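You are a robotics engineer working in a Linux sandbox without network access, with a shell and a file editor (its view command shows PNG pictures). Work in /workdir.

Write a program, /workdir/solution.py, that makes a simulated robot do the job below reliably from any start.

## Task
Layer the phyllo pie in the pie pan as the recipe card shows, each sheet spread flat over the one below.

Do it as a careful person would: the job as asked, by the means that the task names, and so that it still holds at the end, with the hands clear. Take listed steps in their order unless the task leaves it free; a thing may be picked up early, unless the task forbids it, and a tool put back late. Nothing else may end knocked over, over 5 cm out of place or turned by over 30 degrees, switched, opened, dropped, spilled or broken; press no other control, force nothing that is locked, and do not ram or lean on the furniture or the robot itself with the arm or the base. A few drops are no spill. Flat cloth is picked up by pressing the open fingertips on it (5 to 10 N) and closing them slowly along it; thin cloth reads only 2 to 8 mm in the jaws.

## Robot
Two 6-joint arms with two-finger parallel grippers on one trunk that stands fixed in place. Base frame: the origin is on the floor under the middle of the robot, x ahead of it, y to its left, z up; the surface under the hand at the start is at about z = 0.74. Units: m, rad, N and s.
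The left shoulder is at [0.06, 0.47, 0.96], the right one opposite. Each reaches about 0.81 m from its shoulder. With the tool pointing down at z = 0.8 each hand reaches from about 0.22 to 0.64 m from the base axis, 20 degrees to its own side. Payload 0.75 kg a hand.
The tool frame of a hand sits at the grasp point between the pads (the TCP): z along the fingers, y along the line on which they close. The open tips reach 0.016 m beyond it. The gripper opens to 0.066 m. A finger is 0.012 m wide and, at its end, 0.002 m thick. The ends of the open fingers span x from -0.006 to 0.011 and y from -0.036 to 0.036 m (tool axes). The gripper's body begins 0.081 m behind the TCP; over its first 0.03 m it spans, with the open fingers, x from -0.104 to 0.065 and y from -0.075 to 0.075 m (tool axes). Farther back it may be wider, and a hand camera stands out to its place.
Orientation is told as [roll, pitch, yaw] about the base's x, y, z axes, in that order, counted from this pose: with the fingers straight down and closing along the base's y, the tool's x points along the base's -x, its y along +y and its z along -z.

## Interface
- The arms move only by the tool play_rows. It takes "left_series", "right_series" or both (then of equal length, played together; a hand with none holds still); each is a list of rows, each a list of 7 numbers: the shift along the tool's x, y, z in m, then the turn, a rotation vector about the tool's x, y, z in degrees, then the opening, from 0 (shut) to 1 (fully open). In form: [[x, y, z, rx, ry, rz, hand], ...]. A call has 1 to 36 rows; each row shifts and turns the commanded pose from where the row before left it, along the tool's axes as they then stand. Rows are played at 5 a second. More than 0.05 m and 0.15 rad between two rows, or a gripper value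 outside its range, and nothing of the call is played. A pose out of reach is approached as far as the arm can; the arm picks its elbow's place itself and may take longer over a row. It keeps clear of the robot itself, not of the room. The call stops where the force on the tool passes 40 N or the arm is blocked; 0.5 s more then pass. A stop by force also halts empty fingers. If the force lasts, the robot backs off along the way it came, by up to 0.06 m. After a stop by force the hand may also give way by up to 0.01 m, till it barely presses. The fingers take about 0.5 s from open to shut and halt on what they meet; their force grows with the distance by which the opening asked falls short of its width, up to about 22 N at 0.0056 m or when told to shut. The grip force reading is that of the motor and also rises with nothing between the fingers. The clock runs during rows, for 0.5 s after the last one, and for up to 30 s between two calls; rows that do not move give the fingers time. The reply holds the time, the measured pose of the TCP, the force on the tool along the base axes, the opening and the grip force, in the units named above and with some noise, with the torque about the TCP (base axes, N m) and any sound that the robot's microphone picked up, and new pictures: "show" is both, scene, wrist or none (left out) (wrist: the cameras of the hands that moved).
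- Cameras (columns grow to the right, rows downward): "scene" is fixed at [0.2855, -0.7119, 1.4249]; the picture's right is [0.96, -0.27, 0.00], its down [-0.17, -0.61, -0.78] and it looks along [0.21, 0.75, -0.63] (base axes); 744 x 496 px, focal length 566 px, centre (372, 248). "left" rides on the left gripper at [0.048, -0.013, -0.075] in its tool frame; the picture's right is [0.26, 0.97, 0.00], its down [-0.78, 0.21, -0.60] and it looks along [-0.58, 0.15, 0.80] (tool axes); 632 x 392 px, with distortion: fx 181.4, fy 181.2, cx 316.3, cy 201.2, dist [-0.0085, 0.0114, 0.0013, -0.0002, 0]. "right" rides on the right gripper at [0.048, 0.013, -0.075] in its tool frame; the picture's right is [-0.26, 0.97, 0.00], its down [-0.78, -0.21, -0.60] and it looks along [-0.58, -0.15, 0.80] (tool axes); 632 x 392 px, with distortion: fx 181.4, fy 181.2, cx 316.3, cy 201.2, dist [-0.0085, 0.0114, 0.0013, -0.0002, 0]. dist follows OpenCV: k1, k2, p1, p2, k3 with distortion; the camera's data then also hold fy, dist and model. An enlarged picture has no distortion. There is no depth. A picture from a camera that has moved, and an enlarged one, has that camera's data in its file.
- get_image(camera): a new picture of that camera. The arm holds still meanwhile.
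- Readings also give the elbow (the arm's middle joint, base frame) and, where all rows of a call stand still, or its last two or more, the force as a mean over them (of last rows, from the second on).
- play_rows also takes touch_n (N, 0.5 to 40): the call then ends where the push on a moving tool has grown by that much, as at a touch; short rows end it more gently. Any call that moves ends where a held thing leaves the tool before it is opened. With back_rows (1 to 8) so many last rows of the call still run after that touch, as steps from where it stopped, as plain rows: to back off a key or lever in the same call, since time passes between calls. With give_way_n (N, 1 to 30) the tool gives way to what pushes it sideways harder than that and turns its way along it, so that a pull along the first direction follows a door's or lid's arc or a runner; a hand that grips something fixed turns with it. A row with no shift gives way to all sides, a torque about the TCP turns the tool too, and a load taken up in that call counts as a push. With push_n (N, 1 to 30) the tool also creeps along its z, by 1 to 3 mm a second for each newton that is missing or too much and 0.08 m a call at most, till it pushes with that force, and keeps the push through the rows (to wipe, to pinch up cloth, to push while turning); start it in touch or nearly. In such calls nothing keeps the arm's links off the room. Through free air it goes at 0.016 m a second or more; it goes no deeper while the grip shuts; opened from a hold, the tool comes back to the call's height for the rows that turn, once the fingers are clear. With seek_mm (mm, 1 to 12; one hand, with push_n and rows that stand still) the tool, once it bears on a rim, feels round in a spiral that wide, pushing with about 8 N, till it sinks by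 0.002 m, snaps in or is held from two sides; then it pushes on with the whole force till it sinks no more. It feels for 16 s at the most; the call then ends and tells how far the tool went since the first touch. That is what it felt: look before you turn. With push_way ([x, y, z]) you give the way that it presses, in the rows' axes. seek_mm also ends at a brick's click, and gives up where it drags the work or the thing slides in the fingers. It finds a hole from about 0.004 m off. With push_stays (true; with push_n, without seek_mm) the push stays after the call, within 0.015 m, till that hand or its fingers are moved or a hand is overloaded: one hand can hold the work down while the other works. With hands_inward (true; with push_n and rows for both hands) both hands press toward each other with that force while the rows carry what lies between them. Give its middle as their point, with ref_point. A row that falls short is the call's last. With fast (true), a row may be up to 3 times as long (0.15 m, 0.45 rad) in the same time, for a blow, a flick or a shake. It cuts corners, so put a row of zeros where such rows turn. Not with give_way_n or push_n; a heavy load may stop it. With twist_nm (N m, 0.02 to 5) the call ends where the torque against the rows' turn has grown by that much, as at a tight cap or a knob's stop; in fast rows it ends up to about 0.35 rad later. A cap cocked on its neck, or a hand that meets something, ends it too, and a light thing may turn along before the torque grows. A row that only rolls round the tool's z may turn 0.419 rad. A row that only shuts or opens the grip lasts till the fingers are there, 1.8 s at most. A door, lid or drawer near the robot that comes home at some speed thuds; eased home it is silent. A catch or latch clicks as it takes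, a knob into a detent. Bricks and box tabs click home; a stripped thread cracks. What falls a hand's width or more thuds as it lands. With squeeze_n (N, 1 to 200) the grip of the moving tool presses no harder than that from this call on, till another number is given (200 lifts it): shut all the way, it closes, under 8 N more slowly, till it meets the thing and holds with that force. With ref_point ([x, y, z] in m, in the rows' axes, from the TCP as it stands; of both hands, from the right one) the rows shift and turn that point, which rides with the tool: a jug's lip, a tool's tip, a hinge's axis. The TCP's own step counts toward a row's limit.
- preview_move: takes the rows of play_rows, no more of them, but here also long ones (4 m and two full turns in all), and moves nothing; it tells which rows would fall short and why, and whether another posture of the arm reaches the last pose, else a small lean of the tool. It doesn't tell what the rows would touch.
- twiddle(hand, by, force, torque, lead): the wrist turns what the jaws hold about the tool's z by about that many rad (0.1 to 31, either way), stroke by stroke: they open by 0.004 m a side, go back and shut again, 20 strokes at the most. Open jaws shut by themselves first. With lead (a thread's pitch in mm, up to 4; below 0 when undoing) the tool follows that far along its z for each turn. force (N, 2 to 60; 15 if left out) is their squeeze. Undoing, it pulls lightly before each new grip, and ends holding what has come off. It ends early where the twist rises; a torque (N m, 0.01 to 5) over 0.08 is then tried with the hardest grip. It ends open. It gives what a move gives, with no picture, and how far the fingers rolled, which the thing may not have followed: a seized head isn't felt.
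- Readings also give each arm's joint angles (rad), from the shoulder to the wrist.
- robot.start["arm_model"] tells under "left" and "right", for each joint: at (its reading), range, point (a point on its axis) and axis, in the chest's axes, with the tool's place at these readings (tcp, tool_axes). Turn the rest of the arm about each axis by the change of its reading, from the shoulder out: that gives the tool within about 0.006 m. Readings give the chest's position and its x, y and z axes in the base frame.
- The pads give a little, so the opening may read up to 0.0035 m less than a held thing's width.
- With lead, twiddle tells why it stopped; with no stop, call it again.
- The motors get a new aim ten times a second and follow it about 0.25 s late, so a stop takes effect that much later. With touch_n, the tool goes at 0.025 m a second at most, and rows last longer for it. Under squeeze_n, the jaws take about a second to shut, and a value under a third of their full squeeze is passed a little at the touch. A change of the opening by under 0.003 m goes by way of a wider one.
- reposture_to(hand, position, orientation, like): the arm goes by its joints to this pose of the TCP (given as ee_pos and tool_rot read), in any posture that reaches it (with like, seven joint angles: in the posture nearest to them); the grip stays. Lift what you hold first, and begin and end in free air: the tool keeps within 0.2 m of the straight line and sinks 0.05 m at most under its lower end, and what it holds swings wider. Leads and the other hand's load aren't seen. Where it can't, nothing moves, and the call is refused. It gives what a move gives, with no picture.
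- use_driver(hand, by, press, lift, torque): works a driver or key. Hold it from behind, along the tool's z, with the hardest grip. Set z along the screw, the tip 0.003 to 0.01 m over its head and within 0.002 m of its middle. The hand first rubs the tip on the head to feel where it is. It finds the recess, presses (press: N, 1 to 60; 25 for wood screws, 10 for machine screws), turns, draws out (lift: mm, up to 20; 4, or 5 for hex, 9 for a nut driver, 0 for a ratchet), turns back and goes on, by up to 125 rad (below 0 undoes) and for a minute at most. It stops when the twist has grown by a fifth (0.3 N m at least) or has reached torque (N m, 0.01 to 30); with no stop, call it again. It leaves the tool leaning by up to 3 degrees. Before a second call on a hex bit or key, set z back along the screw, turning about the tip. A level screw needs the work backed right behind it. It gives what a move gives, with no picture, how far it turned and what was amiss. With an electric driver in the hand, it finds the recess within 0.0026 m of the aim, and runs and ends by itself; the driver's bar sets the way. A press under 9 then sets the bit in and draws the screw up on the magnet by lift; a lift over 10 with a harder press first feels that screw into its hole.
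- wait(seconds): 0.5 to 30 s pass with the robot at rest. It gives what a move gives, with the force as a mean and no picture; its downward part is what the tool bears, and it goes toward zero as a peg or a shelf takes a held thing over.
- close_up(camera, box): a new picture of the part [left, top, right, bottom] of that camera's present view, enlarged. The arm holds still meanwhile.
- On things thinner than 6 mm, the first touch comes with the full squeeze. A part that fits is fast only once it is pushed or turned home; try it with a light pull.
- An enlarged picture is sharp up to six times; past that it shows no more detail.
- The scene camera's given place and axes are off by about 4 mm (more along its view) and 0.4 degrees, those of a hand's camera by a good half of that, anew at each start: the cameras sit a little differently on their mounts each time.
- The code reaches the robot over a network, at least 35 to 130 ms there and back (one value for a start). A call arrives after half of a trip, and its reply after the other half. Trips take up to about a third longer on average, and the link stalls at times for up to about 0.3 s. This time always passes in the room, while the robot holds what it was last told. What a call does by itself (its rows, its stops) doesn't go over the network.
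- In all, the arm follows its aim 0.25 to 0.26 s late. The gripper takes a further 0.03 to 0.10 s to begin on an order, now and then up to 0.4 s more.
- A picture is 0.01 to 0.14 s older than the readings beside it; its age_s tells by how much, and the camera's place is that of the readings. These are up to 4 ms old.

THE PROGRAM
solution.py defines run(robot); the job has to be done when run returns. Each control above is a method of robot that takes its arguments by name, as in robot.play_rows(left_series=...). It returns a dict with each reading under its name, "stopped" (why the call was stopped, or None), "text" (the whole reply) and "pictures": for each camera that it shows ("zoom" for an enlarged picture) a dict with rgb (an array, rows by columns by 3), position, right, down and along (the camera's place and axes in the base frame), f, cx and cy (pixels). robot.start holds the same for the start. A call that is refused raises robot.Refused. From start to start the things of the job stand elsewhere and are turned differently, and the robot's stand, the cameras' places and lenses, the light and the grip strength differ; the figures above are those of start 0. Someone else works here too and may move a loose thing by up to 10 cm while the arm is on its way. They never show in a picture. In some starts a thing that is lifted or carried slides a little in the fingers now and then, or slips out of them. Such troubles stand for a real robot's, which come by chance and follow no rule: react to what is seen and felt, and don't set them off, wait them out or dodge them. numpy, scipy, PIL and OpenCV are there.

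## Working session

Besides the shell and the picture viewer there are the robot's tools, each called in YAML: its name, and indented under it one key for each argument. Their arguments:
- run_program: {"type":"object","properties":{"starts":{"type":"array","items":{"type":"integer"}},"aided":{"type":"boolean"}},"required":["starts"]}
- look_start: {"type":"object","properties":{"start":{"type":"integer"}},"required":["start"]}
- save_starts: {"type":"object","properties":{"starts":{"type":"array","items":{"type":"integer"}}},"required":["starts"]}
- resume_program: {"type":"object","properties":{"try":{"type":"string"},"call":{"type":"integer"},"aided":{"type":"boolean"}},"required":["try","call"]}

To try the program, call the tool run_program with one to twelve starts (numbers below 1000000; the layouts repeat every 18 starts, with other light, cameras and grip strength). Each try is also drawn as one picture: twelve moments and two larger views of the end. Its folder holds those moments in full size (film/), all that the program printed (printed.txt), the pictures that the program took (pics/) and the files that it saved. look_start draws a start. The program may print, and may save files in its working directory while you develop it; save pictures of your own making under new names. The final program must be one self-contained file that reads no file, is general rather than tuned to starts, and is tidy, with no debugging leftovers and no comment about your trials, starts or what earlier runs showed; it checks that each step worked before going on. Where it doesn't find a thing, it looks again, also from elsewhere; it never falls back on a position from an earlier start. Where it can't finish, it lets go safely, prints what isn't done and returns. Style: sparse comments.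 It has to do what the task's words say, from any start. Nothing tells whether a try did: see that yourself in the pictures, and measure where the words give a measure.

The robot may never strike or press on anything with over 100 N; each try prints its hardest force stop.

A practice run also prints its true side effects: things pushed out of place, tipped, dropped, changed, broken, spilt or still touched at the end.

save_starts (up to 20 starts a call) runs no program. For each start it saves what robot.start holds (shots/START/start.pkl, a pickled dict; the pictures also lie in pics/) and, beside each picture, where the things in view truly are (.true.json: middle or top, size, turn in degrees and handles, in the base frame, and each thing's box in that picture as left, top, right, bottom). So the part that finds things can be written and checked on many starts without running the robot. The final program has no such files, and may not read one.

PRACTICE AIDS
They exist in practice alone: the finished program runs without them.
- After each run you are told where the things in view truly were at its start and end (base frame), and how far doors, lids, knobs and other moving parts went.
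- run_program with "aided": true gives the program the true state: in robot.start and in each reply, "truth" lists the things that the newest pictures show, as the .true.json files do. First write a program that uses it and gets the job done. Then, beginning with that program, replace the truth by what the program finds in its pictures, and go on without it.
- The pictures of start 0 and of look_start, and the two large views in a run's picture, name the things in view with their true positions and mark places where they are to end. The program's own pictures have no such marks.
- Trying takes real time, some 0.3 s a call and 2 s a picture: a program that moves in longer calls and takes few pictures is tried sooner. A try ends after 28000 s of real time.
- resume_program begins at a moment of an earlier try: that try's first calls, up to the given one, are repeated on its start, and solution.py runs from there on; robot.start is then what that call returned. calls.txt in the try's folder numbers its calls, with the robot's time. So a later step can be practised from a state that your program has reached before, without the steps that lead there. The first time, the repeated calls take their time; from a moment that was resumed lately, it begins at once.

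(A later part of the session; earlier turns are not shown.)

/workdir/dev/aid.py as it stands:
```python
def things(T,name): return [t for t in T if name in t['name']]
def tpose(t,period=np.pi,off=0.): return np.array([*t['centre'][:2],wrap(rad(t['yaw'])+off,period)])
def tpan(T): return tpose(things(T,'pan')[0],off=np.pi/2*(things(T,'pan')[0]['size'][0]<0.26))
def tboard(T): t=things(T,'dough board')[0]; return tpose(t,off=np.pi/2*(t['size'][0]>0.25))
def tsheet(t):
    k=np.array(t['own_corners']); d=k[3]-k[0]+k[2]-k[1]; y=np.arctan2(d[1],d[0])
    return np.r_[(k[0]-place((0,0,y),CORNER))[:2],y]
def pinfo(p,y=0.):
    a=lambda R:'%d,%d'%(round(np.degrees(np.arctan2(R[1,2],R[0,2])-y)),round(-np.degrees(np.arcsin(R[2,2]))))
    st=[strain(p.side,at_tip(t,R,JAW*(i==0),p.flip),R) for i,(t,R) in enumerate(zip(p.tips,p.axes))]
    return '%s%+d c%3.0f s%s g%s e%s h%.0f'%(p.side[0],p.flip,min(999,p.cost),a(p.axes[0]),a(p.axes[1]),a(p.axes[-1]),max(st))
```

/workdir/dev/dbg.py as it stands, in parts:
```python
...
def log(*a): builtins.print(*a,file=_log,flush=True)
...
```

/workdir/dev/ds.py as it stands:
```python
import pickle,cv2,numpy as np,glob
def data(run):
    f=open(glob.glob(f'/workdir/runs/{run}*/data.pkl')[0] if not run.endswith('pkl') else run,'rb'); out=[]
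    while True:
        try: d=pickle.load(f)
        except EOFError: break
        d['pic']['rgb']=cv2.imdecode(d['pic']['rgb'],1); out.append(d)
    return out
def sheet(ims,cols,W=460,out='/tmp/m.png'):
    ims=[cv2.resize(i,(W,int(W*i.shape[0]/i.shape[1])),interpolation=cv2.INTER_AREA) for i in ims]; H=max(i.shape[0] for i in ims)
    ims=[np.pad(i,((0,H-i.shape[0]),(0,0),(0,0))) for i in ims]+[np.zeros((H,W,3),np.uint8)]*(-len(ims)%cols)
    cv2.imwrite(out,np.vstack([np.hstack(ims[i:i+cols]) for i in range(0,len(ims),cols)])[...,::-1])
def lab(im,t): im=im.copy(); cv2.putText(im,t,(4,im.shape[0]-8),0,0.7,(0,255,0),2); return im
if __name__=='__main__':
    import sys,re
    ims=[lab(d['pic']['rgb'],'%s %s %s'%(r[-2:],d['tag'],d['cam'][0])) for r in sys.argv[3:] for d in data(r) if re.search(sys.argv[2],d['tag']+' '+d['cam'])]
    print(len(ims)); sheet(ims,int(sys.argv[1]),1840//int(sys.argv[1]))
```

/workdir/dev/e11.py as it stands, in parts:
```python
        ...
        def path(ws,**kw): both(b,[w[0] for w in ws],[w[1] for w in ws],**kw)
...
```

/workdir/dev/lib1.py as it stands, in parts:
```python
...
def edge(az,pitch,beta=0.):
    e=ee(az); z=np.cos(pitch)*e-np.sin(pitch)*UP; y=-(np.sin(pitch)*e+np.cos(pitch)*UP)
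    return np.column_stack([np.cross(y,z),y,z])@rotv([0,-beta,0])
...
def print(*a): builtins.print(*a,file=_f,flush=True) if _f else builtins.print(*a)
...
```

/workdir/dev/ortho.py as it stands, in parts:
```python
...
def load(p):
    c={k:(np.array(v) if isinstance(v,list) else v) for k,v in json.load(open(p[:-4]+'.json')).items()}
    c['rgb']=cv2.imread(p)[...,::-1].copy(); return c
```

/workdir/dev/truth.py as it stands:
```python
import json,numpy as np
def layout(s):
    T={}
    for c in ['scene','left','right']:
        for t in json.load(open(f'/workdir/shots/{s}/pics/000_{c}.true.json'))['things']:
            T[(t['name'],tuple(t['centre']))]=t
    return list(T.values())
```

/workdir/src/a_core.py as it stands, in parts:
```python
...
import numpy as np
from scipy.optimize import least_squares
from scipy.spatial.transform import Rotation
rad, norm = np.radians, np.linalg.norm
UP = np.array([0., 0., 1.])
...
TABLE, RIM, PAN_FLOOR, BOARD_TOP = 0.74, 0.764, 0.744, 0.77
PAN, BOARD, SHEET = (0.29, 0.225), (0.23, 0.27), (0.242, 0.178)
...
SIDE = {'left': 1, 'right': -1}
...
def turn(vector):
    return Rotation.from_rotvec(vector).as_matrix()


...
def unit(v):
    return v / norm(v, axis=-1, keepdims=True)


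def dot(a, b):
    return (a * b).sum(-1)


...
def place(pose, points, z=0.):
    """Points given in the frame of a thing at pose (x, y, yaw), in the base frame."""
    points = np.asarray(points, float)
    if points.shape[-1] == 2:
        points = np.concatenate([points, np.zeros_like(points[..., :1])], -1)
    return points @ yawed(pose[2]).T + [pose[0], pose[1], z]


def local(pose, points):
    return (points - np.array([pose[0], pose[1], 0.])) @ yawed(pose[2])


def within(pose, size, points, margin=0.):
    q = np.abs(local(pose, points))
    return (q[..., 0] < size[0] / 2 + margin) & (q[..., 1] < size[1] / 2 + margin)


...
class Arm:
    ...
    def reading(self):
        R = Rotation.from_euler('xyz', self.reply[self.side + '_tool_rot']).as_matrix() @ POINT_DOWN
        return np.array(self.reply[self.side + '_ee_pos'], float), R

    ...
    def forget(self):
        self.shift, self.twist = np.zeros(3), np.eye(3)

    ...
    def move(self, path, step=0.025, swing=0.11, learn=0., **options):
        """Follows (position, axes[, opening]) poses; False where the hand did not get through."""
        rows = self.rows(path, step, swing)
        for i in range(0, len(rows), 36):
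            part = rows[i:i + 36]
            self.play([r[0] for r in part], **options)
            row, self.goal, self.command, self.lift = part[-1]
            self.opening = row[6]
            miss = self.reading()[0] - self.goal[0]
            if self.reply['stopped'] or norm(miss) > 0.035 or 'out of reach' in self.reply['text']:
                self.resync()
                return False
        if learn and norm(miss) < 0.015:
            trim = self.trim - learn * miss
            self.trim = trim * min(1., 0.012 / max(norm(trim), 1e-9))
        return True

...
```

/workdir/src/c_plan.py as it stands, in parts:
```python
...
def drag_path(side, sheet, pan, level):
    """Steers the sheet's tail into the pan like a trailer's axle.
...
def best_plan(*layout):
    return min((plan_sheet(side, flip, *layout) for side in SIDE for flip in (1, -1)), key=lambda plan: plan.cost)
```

```bash
cd /workdir; cat > src/b_see.py <<'E'


# ---------------------------------------------------------------- seeing

# The fingers' silhouettes in the left camera, in focal lengths from the picture's centre.
SHUT_FINGERS = [[(-1.2, 1.2), (-.68, .35), (-.6, 0), (-.47, -.16), (-.3, -.13), (.03, -.23), (.52, .05), (.8, .08),
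                 (.93, .38), (1.2, 1.2)]]
OPEN_FINGERS = [[(-1.8, -.38), (-1.1, -.27), (-.31, -.3), (-.3, -.22), (-.95, 1.2), (-1.8, 1.2)],
                [(.29, -.04), (.33, -.14), (1., .2), (1.4, .25), (1.8, .5), (1.8, 1.2), (.5, 1.2)]]
# Mixes of red, green and blue in which each thing stands out from what lies around it.
TINTS = {'sheet': (0, 1, 0), 'board': (2, -2, 0), 'pan': (1, 1, 1), 'butter': (.5, .5, -1), 'feta': (.6, .4, 0)}


def sample(image, uv):
    flat = (uv.reshape(-1, 2) - 0.5).T[::-1]
    planes = image.reshape(*image.shape[:2], -1)
    values = [map_coordinates(planes[..., i], flat, order=1, cval=0.) for i in range(planes.shape[2])]
    return np.stack(values, -1).reshape(uv.shape[:-1] + image.shape[2:])


class View:
    """A picture, with a correction (turn about the TCP, then shift) of its camera's given place."""

    def __init__(self, picture, arm=None):
        self.picture, self.arm = picture, arm
        self.rgb = cv2.GaussianBlur(np.asarray(picture['rgb'], np.float32), (0, 0), 0.6)
        self.position = np.array(picture['position'], float)
        self.axes = np.array([picture[k] for k in ('right', 'down', 'along')], float)
        self.focal = np.array([picture['f'], picture.get('fy', picture['f'])])
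        self.centre = np.array([picture['cx'], picture['cy']])
        self.pivot = arm.reading()[0] if arm else self.position
        self.doubt = np.repeat([0.05 if arm else 0.007, 0.005], 3)
        self.fix = np.zeros(6)
        free = np.ones(self.rgb.shape[:2], np.uint8)
        if arm:
            for finger in (SHUT_FINGERS if arm.width < 0.01 else OPEN_FINGERS):
                cv2.fillPoly(free, [np.int32(np.array(finger) * (SIDE[arm.side], 1) * self.focal + self.centre)], 0)
        self.free = cv2.erode(free, np.ones((7, 7)), borderValue=0).astype(np.float32)

    def eye(self, fix=None):
        fix = self.fix if fix is None else fix
        T = turn(fix[:3])
        return self.pivot + fix[3:] + T @ (self.position - self.pivot), self.axes @ T.T

    def project(self, points, fix=None):
        position, axes = self.eye(fix)
        d = (points - position) @ axes.T
        xy = d[..., :2] / np.maximum(d[..., 2:], 0.3 * norm(d, axis=-1, keepdims=True))
        k1, k2, p1, p2, k3 = self.picture.get('dist', (0,) * 5)
        x, y, r = xy[..., 0], xy[..., 1], dot(xy, xy)
        s = 1 + r * (k1 + r * (k2 + r * k3))
        bent = np.stack([x * s + 2 * p1 * x * y + p2 * (r + 2 * x * x), y * s + p1 * (r + 2 * y * y) + 2 * p2 * x * y], -1)
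        return bent * self.focal + self.centre

    def look_at(self, points):
        """Colours at these points and whether they are in sight."""
        uv = self.project(points)
        return sample(self.rgb, uv), sample(self.free, uv) > 0.99


class Shape:
    """A flat rectangular thing at pose (x, y, yaw)."""

    def __init__(self, kind, pose, size, top, foot=None, doubt=(0.05, 0.05, 0.3), on=None):
        self.kind, self.pose, self.size, self.top, self.on = kind, np.array(pose, float), np.array(size[:2]), top, on
        self.foot = top if foot is None else foot
        self.guess, self.doubt, self.support = self.pose.copy(), np.array(doubt), 0.

    def outline(self, spacing=0.006):
        points, normals = [], []
        margin = {'pan': 0.025, 'board': 0.012}.get(self.kind, 0.004)
        for axis in (0, 1):
            half = self.size[1 - axis] / 2 - margin
            along = np.linspace(-half, half, max(int(2 * half / spacing), 8))
            for sign in (1, -1):
                normal = sign * np.eye(2)[axis]
                points.append(normal * self.size / 2 + np.outer(along, np.eye(2)[1 - axis]))
                normals.append(np.tile(normal, (len(along), 1)))
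        return np.vstack(points), np.vstack(normals)

    def heights(self, points, normals, eye):
        P = place(self.pose, points)
        if self.on is not None:
            overhang = (abs(local(self.on.pose, P)[:, :2]) - self.on.size / 2).max(1).clip(0)
            return np.maximum(self.top - 13 * overhang ** 2, TABLE)
        faces_eye = dot(place((0, 0, self.pose[2]), normals), eye - P - self.top * UP) > 0
        return np.where(faces_eye, self.foot, self.top)


def steps(profiles, kind):
    """How much each place along outward colour profiles looks like that thing's edge."""
    tint = profiles @ TINTS[kind] / (profiles.mean((-1, -2))[..., None] + 8)
    if kind == 'pan':
        return -gaussian_filter1d(tint, 2., order=2) * 4 + gaussian_filter1d(tint, 2., order=1) * 0
    return -gaussian_filter1d(tint, 2., order=1) * 5


def match(view, shape, covers, reach):
    """Finds the shape's edges within reach pixels of where they are expected."""
    points, normals = shape.outline()
    eye = view.eye()[0]
    points = np.c_[points, shape.heights(points, normals, eye)]
    P = place(shape.pose, points)
    uv = view.project(P)
    ahead = view.project(place(shape.pose, points[:, :2] + 1e-3 * normals[:, ::-1]) + points[:, 2:] * UP) - uv
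    beyond = view.project(place(shape.pose, points[:, :2] + 1e-3 * normals) + points[:, 2:] * UP) - uv
    across = unit(ahead[:, ::-1] * (1, -1))
    across *= np.sign(dot(across, beyond))[:, None]
    offsets = np.arange(-reach - 2, reach + 2.1, 0.5)
    line = uv[:, None] + offsets[:, None] * across[:, None]
    seen = minimum_filter1d(sample(view.free, line), 7) > 0.99
    shown = seen[:, len(offsets) // 2] & (norm(ahead, axis=1) > 0.1)
    for cover in covers:
        through = P + (eye - P) * ((cover.top - P[:, 2]) / (eye[2] - P[:, 2]))[:, None]
        shown &= ~within(cover.pose, cover.size, P if shape.kind == 'sheet' else through, 0.004)
    strength = steps(sample(view.rgb, line), shape.kind) * seen
    best = 4 + (strength * np.exp(-0.5 * (offsets / (1.5 * reach)) ** 2))[:, 4:-4].argmax(1)
    low, peak, high = (strength[np.arange(len(best)), best + i] for i in (-1, 0, 1))
    found = shown & (peak > 0.06) & (peak >= np.maximum(low, high))
    offset = offsets[best] + 0.25 * (high - low) / np.maximum(2 * peak - low - high, 1e-6)
    return points[found], across[found], (dot(uv, across) + offset)[found], shown.sum()
E
sed -i 's/^from scipy.optimize import least_squares/from scipy.ndimage import gaussian_filter1d, map_coordinates, minimum_filter1d\nfrom scipy.optimize import least_squares/' src/a_core.py
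cat >> src/b_see.py <<'E'


def fit(views, shapes, reaches):
    """Adjusts the cameras and the shapes until the outlines lie on the pictures' edges."""
    doubt = np.concatenate([v.doubt for v in views] + [s.doubt for s in shapes])
    guess = np.concatenate([np.zeros(6) for _ in views] + [s.guess for s in shapes])
    cut = 6 * len(views)

    def misses(x):
        fixes, poses = np.split(guess + x * doubt, [cut])
        return [dot(views[i].project(place(poses[3 * j:3 * j + 3], points), fixes[6 * i:6 * i + 6]), across) - target
                for i, j, points, across, target, _ in matches]

    for reach in reaches:
        matches = [(i, j, *match(view, shape, [s for s in shapes if s.on is not None and s is not shape
                                               and shape.kind in ('sheet', 'board')], reach))
                   for i, view in enumerate(views) for j, shape in enumerate(shapes)]
        x = (np.concatenate([v.fix for v in views] + [s.pose for s in shapes]) - guess) / doubt
        weight = 1.
        for scale in np.maximum(0.7, reach * np.array([0.5, 0.25, 0.12])):
            weight = 0.3 / np.sqrt(1 + (np.concatenate(misses(x)) / scale) ** 2)
            x = least_squares(lambda y: np.r_[weight * np.concatenate(misses(y)), y], x, max_nfev=3).x
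        fixes, poses = np.split(guess + x * doubt, [cut])
        for view, fix in zip(views, fixes.reshape(-1, 6)):
            view.fix = fix
        for shape, pose in zip(shapes, poses.reshape(-1, 3)):
            shape.pose = pose
    tally = np.zeros((len(views), len(shapes), 2))
    for m, miss in zip(matches, misses(x)):
        tally[m[0], m[1]] = (abs(miss) < 1.5).sum(), m[5]
    return tally
E
cat > dev/off.py <<'E'
import sys,time,re
sys.path.insert(0,'/workdir/dev')
for _f in('src/a_core.py','src/b_see.py','src/c_plan.py','dev/aid.py'): exec(open('/workdir/'+_f).read())
from ds import data,sheet as mont,lab
from truth import layout
np.set_printoptions(precision=1,suppress=True,linewidth=200)
class FakeArm(Arm):
    def __init__(s,side,read): s.side=side; s.reply=read; s.forget()
def view(d): return View(d['pic'],None if d['cam']=='scene' else FakeArm(d['cam'],d['read']))
def overlay(v,shapes,k=1):
    im=cv2.resize(np.uint8(v.rgb),None,fx=k,fy=k,interpolation=cv2.INTER_CUBIC)
    for s in shapes:
        p,n=s.outline(); uv=v.project(place(s.pose,np.c_[p,s.heights(p,n,v.eye()[0])]))
        for x in uv[(abs(uv)<2000).all(1)]: cv2.circle(im,tuple(np.int32((x*k-.5)*8)),5,{'sheet':(255,0,255),'board':(0,255,255),'pan':(255,0,0)}.get(s.kind,(0,255,0)),-1,cv2.LINE_AA,3)
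    return im
def world(D,i,n):
    T={}
    for j,d in sorted(enumerate(D),key=lambda x:-abs(x[0]-i)):
        for name in {t['name'] for t in d['truth']}:
            new=[t for t in d['truth'] if t['name']==name]
            if len(new)>=len(T.get(name,[])): T[name]=new
    for t in layout(n%18):
        if t['name'] not in T: T[t['name']]=[t]
    return sum(T.values(),[])
FIXED=(1e-4,1e-4,1e-3)
def tshapes(T):
    b=Shape('board',tboard(T),BOARD,BOARD_TOP,TABLE,FIXED); pan=tpan(T)
    return [b]+[Shape('sheet',tsheet(t),SHEET,0.7712,doubt=FIXED,on=b) for t in things(T,'sheet') if not within(pan,PAN,np.array(t['centre']))]
E
cat > /tmp/v.py <<'E'
exec(open('/workdir/dev/off.py').read())
ims=[]
for r in (28,31,23,18):
    D=data('020_start%d'%r)
    for i,d in enumerate(D):
        if not re.match('(survey0|high.|hover.|low.|under.|laid0)$',d['tag']) or d['cam']=='scene': continue
        S=tshapes(world(D,i,r)); v=view(d); t=fit([v],S,(25,14,8,4,3)); R=FakeArm(d['cam'],d['read']).reading()[1]
        print(r,d['tag'].ljust(8),d['cam'][0],'rot(tool)',np.degrees(R.T@v.fix[:3]),'shift',v.fix[3:]*1e3,'in %d/%d'%tuple(t.sum((0,1))))
        if d['tag'] in('survey0','hover0','hover2','low1'): ims.append(lab(overlay(v,S),'%d %s'%(r,d['tag'])))
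mont(ims[:12],3,620)
E
python /tmp/v.py
```

```text
28 survey0  l rot(tool) [-1.8 -2.3  1. ] shift [ 1.  -1.8 -0.1] in 139/185
28 survey0  r rot(tool) [-0.5  0.8  1.5] shift [-1.6  0.3  1.5] in 204/207
28 high0    l rot(tool) [-1.3 -0.9  3.5] shift [-5.5 -7.1  1.5] in 166/207
28 hover0   l rot(tool) [-1.1 -1.2  3.6] shift [-6.5 -7.1  1.5] in 137/190
28 low0     l rot(tool) [-0.9 -1.5  3.2] shift [-1.5  0.6  1.1] in 128/219
28 under0   l rot(tool) [-1.  -0.1  2.2] shift [-1.2 -3.6  1.2] in 90/182
28 laid0    l rot(tool) [-1.9 -2.4  1. ] shift [ 1.  -2.6  0. ] in 139/190
28 laid0    r rot(tool) [-0.6  0.8  1.5] shift [-1.7 -0.4  1.4] in 201/210
31 survey0  l rot(tool) [-2.2  0.8 -0.1] shift [-0.3  1.9  0.1] in 161/203
31 survey0  r rot(tool) [-1.   3.4  2.4] shift [-1.1  0.3 -1.6] in 178/185
23 survey0  l rot(tool) [ 1.8  3.  -2.9] shift [-0.7 -0.7 -0. ] in 95/127
23 survey0  r rot(tool) [ 0.3  0.6 -0.7] shift [ 0.4 -0.9 -1.2] in 169/185
23 high0    r rot(tool) [-0.7 -0.2 -1. ] shift [ 2.2 -2.  -0. ] in 62/79
23 hover0   r rot(tool) [-0.7 -0.2 -0.9] shift [ 2.6 -1.6  0.2] in 55/70
23 low0     r rot(tool) [-0.5 -0.4 -0.5] shift [ 0.1 -1.3  1.5] in 39/57
23 under0   r rot(tool) [-0.6 -0.5 -0.6] shift [0.  0.4 1.1] in 35/52
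23 laid0    l rot(tool) [ 1.7  2.7 -2.7] shift [-0.6 -0.9  0.1] in 95/126
23 laid0    r rot(tool) [ 0.3  0.5 -0.6] shift [ 0.4 -1.2 -0.4] in 169/184
23 high1    r rot(tool) [-0.5 -0.3 -0.6] shift [ 2.9 -1.6  1.1] in 62/79
23 hover1   r rot(tool) [ 0.  -0.  -0.4] shift [ 3.5 -0.9  4.1] in 58/70
23 low1     r rot(tool) [ 0.1 -0.2 -0.2] shift [3.7 0.2 4.4] in 47/59
23 under1   r rot(tool) [-0.4 -0.5 -0.4] shift [2.8 0.5 1.8] in 32/59
23 high2    r rot(tool) [-0.5  0.3 -0.8] shift [ 2.5 -1.2  1.9] in 61/99
23 hover2   r rot(tool) [-0.1 -1.4  0.6] shift [1.6 0.8 2.4] in 57/76
23 low2     r rot(tool) [-0.4 -0.3 -0.5] shift [ 2.9 -0.1  2.5] in 43/70
23 under2   r rot(tool) [-1.7  2.9 -3.9] shift [ 7.7 -2.9 -0.7] in 35/66
18 survey0  l rot(tool) [-1.  -0.1  3. ] shift [ 0.1 -1.  -0.1] in 117/160
18 survey0  r rot(tool) [-1.4 -0.4 -2.1] shift [-1.8  1.1  4.2] in 187/199
18 high0    r rot(tool) [ 0.  -1.2 -1.8] shift [-3.7  3.6  1. ] in 83/92
18 hover0   r rot(tool) [ 0.1 -1.2 -1.7] shift [-2.7  4.1  0.4] in 50/58
18 low0     r rot(tool) [ 0.2 -1.1 -1.4] shift [-4.1  4.8 -0.4] in 37/44
18 under0   r rot(tool) [-0.1 -1.1 -1.7] shift [-2.8  2.7  2.7] in 39/54
18 laid0    l rot(tool) [-1.1 -0.4  3.1] shift [-0.4 -1.   0.1] in 124/174
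18 laid0    r rot(tool) [-1.4 -0.5 -2.2] shift [-2.3  1.   3.9] in 191/209
```

View /tmp/m.png

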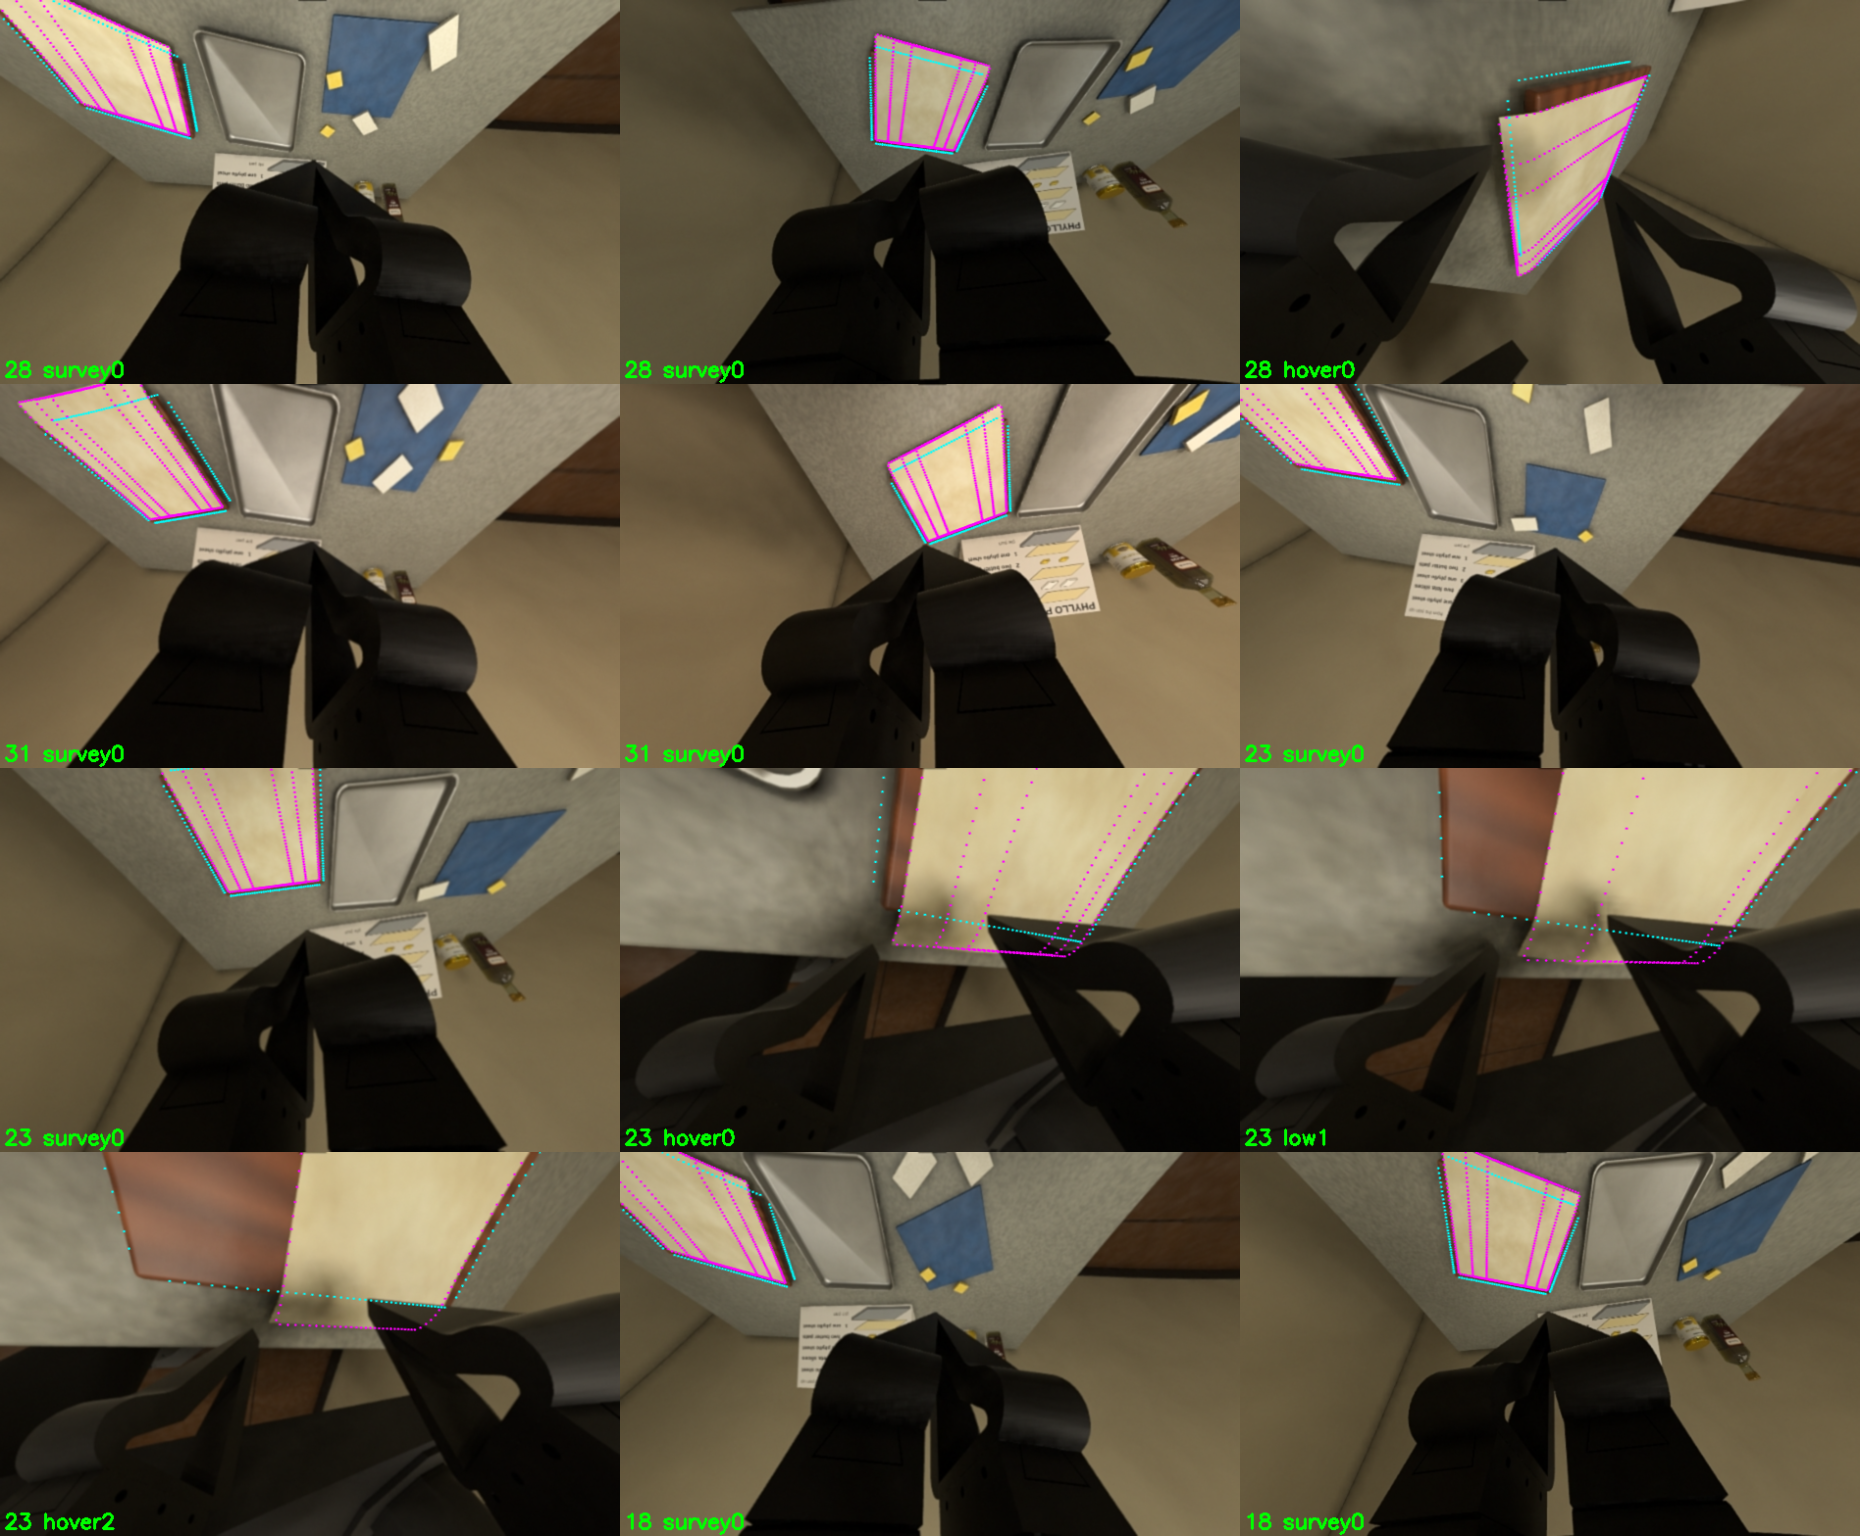

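```bash
cd /workdir; cat > /tmp/v.py <<'E'
exec(open('/workdir/dev/off.py').read())
ims=[]
for d in data('020_start23'):
    if re.match('(lifted.|in.|laid.)$',d['tag']) and d['cam']=='left':
        ims.append(lab(cv2.resize(d['pic']['rgb'][0:190,0:330],None,fx=2,fy=2,interpolation=cv2.INTER_CUBIC),d['tag']))
    if re.match('(lifted.|in.|laid.)$',d['tag']) and d['cam']=='left':
        print(d['tag'],[(local((.472,-.052,0),np.array(t['own_corners'])-.744*UP)*1e3).round().astype(int).tolist() for t in things(d['truth'],'sheet') if np.array(t['own_corners'])[0,2]>0.78])
mont(ims[:6],3,620)
E
python /tmp/v.py
```

```text
lifted0 [[[-186, -177, 98], [-193, -344, 43], [46, -322, 26], [28, -145, 26]]]
in0 [[[-45, 17, 144], [-95, -66, 1], [139, -101, 11], [113, 73, 0]]]
laid0 []
lifted1 [[[-163, -207, 54], [-243, -341, -5], [-27, -426, 25], [18, -254, 27]]]
in1 [[[-20, 29, 130], [-11, -8, 6], [134, -107, 0], [130, 68, 13]]]
laid1 []
lifted2 []
in2 []
laid2 []
```

View /tmp/m.png

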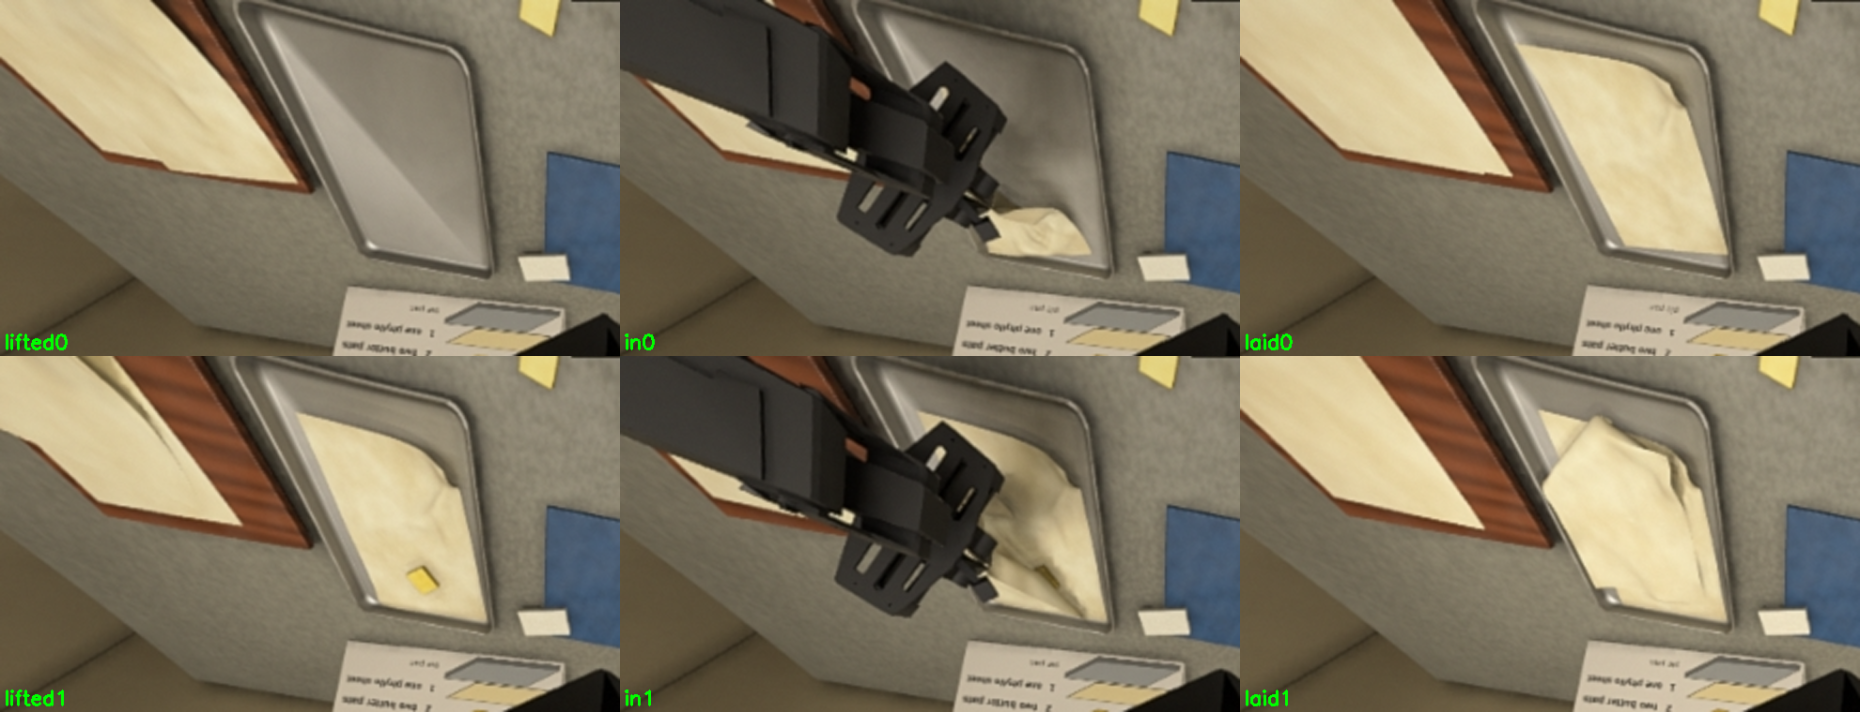

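```bash
cd /workdir; cat >> dev/aid.py <<'E'
def angles(P,stages):
    out=[]; held=None
    for R,(tip,e,slope) in zip(P.axes[1:],stages):
        n=-P.flip*R[:,1]; l=np.cross(UP,e); d=unit(np.cross(l,n)); tw=np.degrees(np.arctan2(R[:,2]@np.cross(n,d),R[:,2]@d)); held=tw if held is None else held
        out.append((np.degrees(np.arctan2(e[1],e[0])),np.degrees(np.arctan2(n@e,n[2])),np.degrees(np.arcsin(n@l)),tw-held))
    return held,np.round(out).astype(int).T
def wings(t):
    A,B,C,D=np.array(t['own_corners']); e=unit((C-A)*[1,1,0]); l=np.cross(UP,e)
    return '%d/%d'%(-(B-C)@l*1e3,(B[2]-0.744)*1e3),'%d/%d'%((D-C)@l*1e3,(D[2]-0.744)*1e3)
E
cat > /tmp/v.py <<'E'
exec(open('/workdir/dev/off.py').read())
for n,i in ((5,0),(5,1),(10,0),(8,0)):
    T=layout(n); S=sorted(things(T,'sheet'),key=lambda t:-t['centre'][1]); a=(tsheet(S[i]),tboard(T),tpan(T),0.744+0.005*i); P=best_plan(*a)
    h,x=angles(P,drag_path(P.side,a[0],a[2],a[3])[0]); print(n,i,P.side,round(h)); print(x[:,::2])
for d in data('020_start28'):
    if d['tag'] in('in0','lifted0'): print([wings(t) for t in things(d['truth'],'sheet') if t['own_corners'][0][2]>0.79])
E
python /tmp/v.py; grep -h " in \| mid \|END" runs/018_start[28]/log.txt | cut -c1-130
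```

```text
5 0 right 3
[[ -34  -49  -67  -85 -105 -119 -122 -118 -103  -77  -50  -36  -36  -36]
 [  65   51   51   53   58   68   76   78   68   67   51   47   42   41]
 [   2    0    1    4    7   10   20   31   27   13   -2   -1    0    2]
 [   0   -2    3   14   25   35   39   48   60   43   20   10   12   12]]
5 1 right 3
[[ -34  -49  -65  -85 -105 -117 -119 -115 -102  -77  -49  -36  -36  -36]
 [  65   51   45   48   53   60   65   67   72   67   50   47   42   36]
 [   2    0    1    2    4    4   12   22   27   12   -2   -1    0    1]
 [   0   -2    3   16   29   35   48   58   54   43   19   10   12   13]]
10 0 left 21
[[ -55  -68  -86  -99 -108 -114 -105  -85  -59  -43  -43  -43]
 [  38   41   47   55   62   63   67   60   53   46   45   43]
 [   1    1    5    7   10   13   15    5   -1   -2    1    5]
 [   0   10   22   30   33   36   31   23   15    4    4    4]]
8 0 right 21
[[-39 -52 -69 -88 -95 -95 -87 -65 -39 -38 -38]
 [ 38  41  44  53  59  62  61  55  48  46  44]
 [  1   1   2   5   6  11  10   0  -4   0   3]
 [  0  10  15  27  30  34  40  25   5   5   5]]
[('144/36', '141/26')]
[('144/36', '141/26')]
[('139/71', '137/0')]
    mid 113,-37,159 -24,-51,60 105,-222,36 236,-156,30 open 0.66 
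    in -59,38,142 -104,-105,50 107,-90,11 112,87,0 open 0.71 
    END -127,89,2 -138,-88,0 105,-103,0 116,75,0 open 1.0 short [-1, 0, 1, 1, 1, 2] mid [-11.  -7.] yaw -3
    mid 116,-56,155 -18,-55,48 82,-260,30 230,-204,27 open 0.71 
    in -57,37,141 -113,-95,39 119,-96,0 122,82,0 open 0.75 
    END -126,86,3 -131,-92,1 112,-97,0 116,81,1 open 1.0 short [0, 0, 0, 1, 0, 2] mid [-7. -6.] yaw -1
    mid 110,-74,159 -18,-73,43 71,-288,26 234,-226,36 open 0.76 
    in -57,35,141 -109,-95,38 122,-96,0 126,82,1 open 0.75 
    END -126,84,4 -126,-93,1 117,-94,0 117,84,1 open 1.0 short [-1, 0, 1, 1, 1, 1] mid [-5. -5.] yaw -0
    mid 127,-57,212 6,-67,84 112,-220,27 262,-162,74 open 0.57 
    in -10,9,197 -88,-89,72 109,-81,0 100,95,9 open 0.52 
    END -130,84,3 -113,-94,0 129,-70,0 109,106,10 open 1.0 short [0, -1, -1, 1, 0, -1] mid [-1.  6.] yaw 6
    mid 130,-73,213 2,-81,93 122,-239,27 261,-192,69 open 0.52 
    in -12,12,200 -59,-128,99 127,-63,5 103,109,14 open 0.51 
    END -132,93,9 -126,-84,1 117,-75,0 109,103,4 open 1.0 short [0, 0, 0, 1, 1, 1] mid [-8.  9.] yaw 2
    mid -60,-185,183 -120,-280,47 105,-352,26 148,-184,57 open 0.75 
    in -14,8,199 -35,-133,92 160,-67,19 125,104,27 open 0.63 
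    END -129,92,12 -116,-85,1 126,-66,0 111,108,14 open 1.0 short [-1, -3, -1, 1, 0, -1] mid [-2. 12.] yaw 4
```

```bash
cd /workdir; cat > /tmp/v.py <<'E'
exec(open('/workdir/dev/off.py').read())
import pickle
TINTS['blue']=(-2,0,2)
# board foot
for foot in (0.745,0.75,0.754,0.758,0.762):
  for shrink in (0,0.002):
    tot=np.zeros(2)
    for r in (28,23,18):
        D=data('020_start%d'%r)
        for i,d in enumerate(D):
            if re.match('(high.|hover.|low.)$',d['tag']):
                S=tshapes(world(D,i,r)); S[0].foot=foot; S[0].size=S[0].size-shrink; v=view(d); tot+=fit([v],S,(14,5,3))[0,0]
    print(foot,shrink,tot)
prof=[]; cols={}
for s in list(range(18))+[40,59,77,100,333,1001,5003,77777,123456,999999]:
    st=pickle.load(open(f'/workdir/shots/{s}/start.pkl','rb')); T=layout(s%18)
    for cam in('left','right','scene'):
        v=view(dict(pic=st['pictures'][cam],cam=cam,read=st)); S=tshapes(T); S[0].foot=0.755
        S.append(Shape('blue',tpose(things(T,'filling board')[0]),(.2,.2),0.748,0.74,FIXED))
        t=fit([v],S,(25,14,8,4,3) if cam!='scene' else (6,3))[0]
        if t[:-1,0].sum()<60 or t[-1,0]<25: continue
        pan=Shape('pan',tpan(T),PAN,RIM); p,n=pan.outline(); o=np.arange(-30,16,2)*1e-3
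        c,ok=v.look_at(place(pan.pose,p[:,None]+n[:,None]*o[:,None],RIM)); g=c.mean(-1); ok=ok.all(1)&(g.min(1)>35)
        face=dot(place((0,0,pan.pose[2]),n),v.eye()[0]-place(pan.pose,p))>0
        for f in(0,1):
            if (ok&(face==f)).sum()>10: m=np.median(g[ok&(face==f)],0); prof.append((cam=='scene',f,m/m[-1]))
        X=np.stack(np.meshgrid(np.arange(.3,.66,.01),np.arange(-.45,.5,.01),[.74]),-1).reshape(-1,3); c,ok=v.look_at(X); W=np.median(c[ok&(c.mean(1)>40)],0)
        def add(k,P):
            c,ok=v.look_at(np.array(P,float).reshape(-1,3))
            if ok.all() and c.mean()>30: cols.setdefault(k,[]).append(c.mean(0)/W)
        for t in things(T,'butter')+things(T,'feta')+things(T,'sheet'): add(t['name'],np.array(t['centre'])+0.005*UP*('sheet' not in t['name']))
        add('board',place(S[0].pose,[(0,.131),(.05,.131)],.77)); add('pan',place(pan.pose,[(0.05,-.05)],.744)); add('blue',place(S[-1].pose,[(0,0)],.748)); cols.setdefault('W',[]).append(W/100)
np.set_printoptions(precision=2)
print('mm ',np.arange(-30,16,2)[7:])
for sc in(0,1):
    for f in(0,1):
        A=np.array([p[2] for p in prof if p[:2]==(sc,f)]); print('scene' if sc else 'wrist','facing' if f else 'far',len(A),(np.median(A,0)*100).astype(int)[7:])
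for k,c in cols.items():
    c=np.array(c); F=np.c_[c[:,1],np.log(c[:,0]/c[:,1]),np.log(c[:,1]/c[:,2])]; print(k,len(c),'G',np.percentile(F[:,0],(5,50,95)),'red',np.percentile(F[:,1],(5,50,95)),'yel',np.percentile(F[:,2],(5,50,95)))
E
python /tmp/v.py
```

```text
0.745 0 [528. 669.]
0.745 0.002 [496. 633.]
0.75 0 [537. 667.]
0.75 0.002 [494. 632.]
0.754 0 [525. 663.]
0.754 0.002 [493. 631.]
0.758 0 [518. 663.]
0.758 0.002 [496. 628.]
0.762 0 [488. 661.]
0.762 0.002 [491. 628.]Traceback (most recent call last):
  File "/tmp/v.py", line 19, in <module>
    S.append(Shape('blue',tpose(things(T,'filling board')[0]),(.2,.2),0.748,0.74,FIXED))
                                ~~~~~~~~~~~~~~~~~~~~~~~~~^^^
IndexError: list index out of range
```

```bash
cd /workdir; python - <<'E'
s=open('/tmp/v.py').read()
a=s.index('# board foot'); b=s.index('prof=[]')
s=s[:a]+'''ims=[]
for r,tag,box in ((28,'low0',(250,40,460,170)),(28,'under0',(250,40,460,170)),(28,'lifted0',(170,20,380,150))):
    D=data('020_start%d'%r); i=[j for j,d in enumerate(D) if d['tag']==tag][0]; S=tshapes(world(D,0,r)); S[0].foot=0.752; v=view(D[i]); fit([v],S if tag!='lifted0' else S[:1],(14,5,3))
    ims.append(overlay(v,S[:1],3)[box[1]*3:box[3]*3,box[0]*3:box[2]*3])
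mont(ims,3,620)
'''+s[b:]
s=s.replace("    for cam in('left','right','scene'):\n","    if not things(T,'filling board') or not things(T,'dough board'): continue\n    for cam in('left','right','scene'):\n")
open('/tmp/v.py','w').write(s)
E
python /tmp/v.py
```

```text
mm  [-16 -14 -12 -10  -8  -6  -4  -2   0   2   4   6   8  10  12  14]
wrist far 14 [ 93  88  82  76  68  76  94 113 119 103  98  96  97  98  99 100]
wrist facing 13 [144 142 141 136 122  94  83  83 109 119  93  79  81  88  95 100]
scene far 27 [ 72  70  64  61  63  66  75  97 113 111 102  98  97  98  99 100]
scene facing 25 [172 170 170 171 165 160 153 149 147 131 106  98  93  94  96 100]
feta slice 62 G [1.45 1.82 2.15] red [-0.01  0.    0.01] yel [-0.01  0.03  0.09]
board 40 G [0.46 0.6  0.68] red [0.01 0.37 0.42] yel [0.09 0.24 0.31]
pan 32 G [0.62 1.19 1.38] red [-0.02 -0.    0.01] yel [-0.05 -0.01  0.04]
W 41 G [0.97 1.12 1.41] red [-0.01  0.04  0.09] yel [0.05 0.12 0.19]
butter pat 63 G [1.2  1.64 1.97] red [0.07 0.11 0.12] yel [0.62 0.79 0.85]
half phyllo sheet 107 G [1.37 1.59 1.76] red [0.03 0.03 0.05] yel [0.09 0.14 0.2 ]
blue 32 G [0.64 0.73 1.28] red [-0.4  -0.36  0.  ] yel [-0.4  -0.36 -0.01]
```

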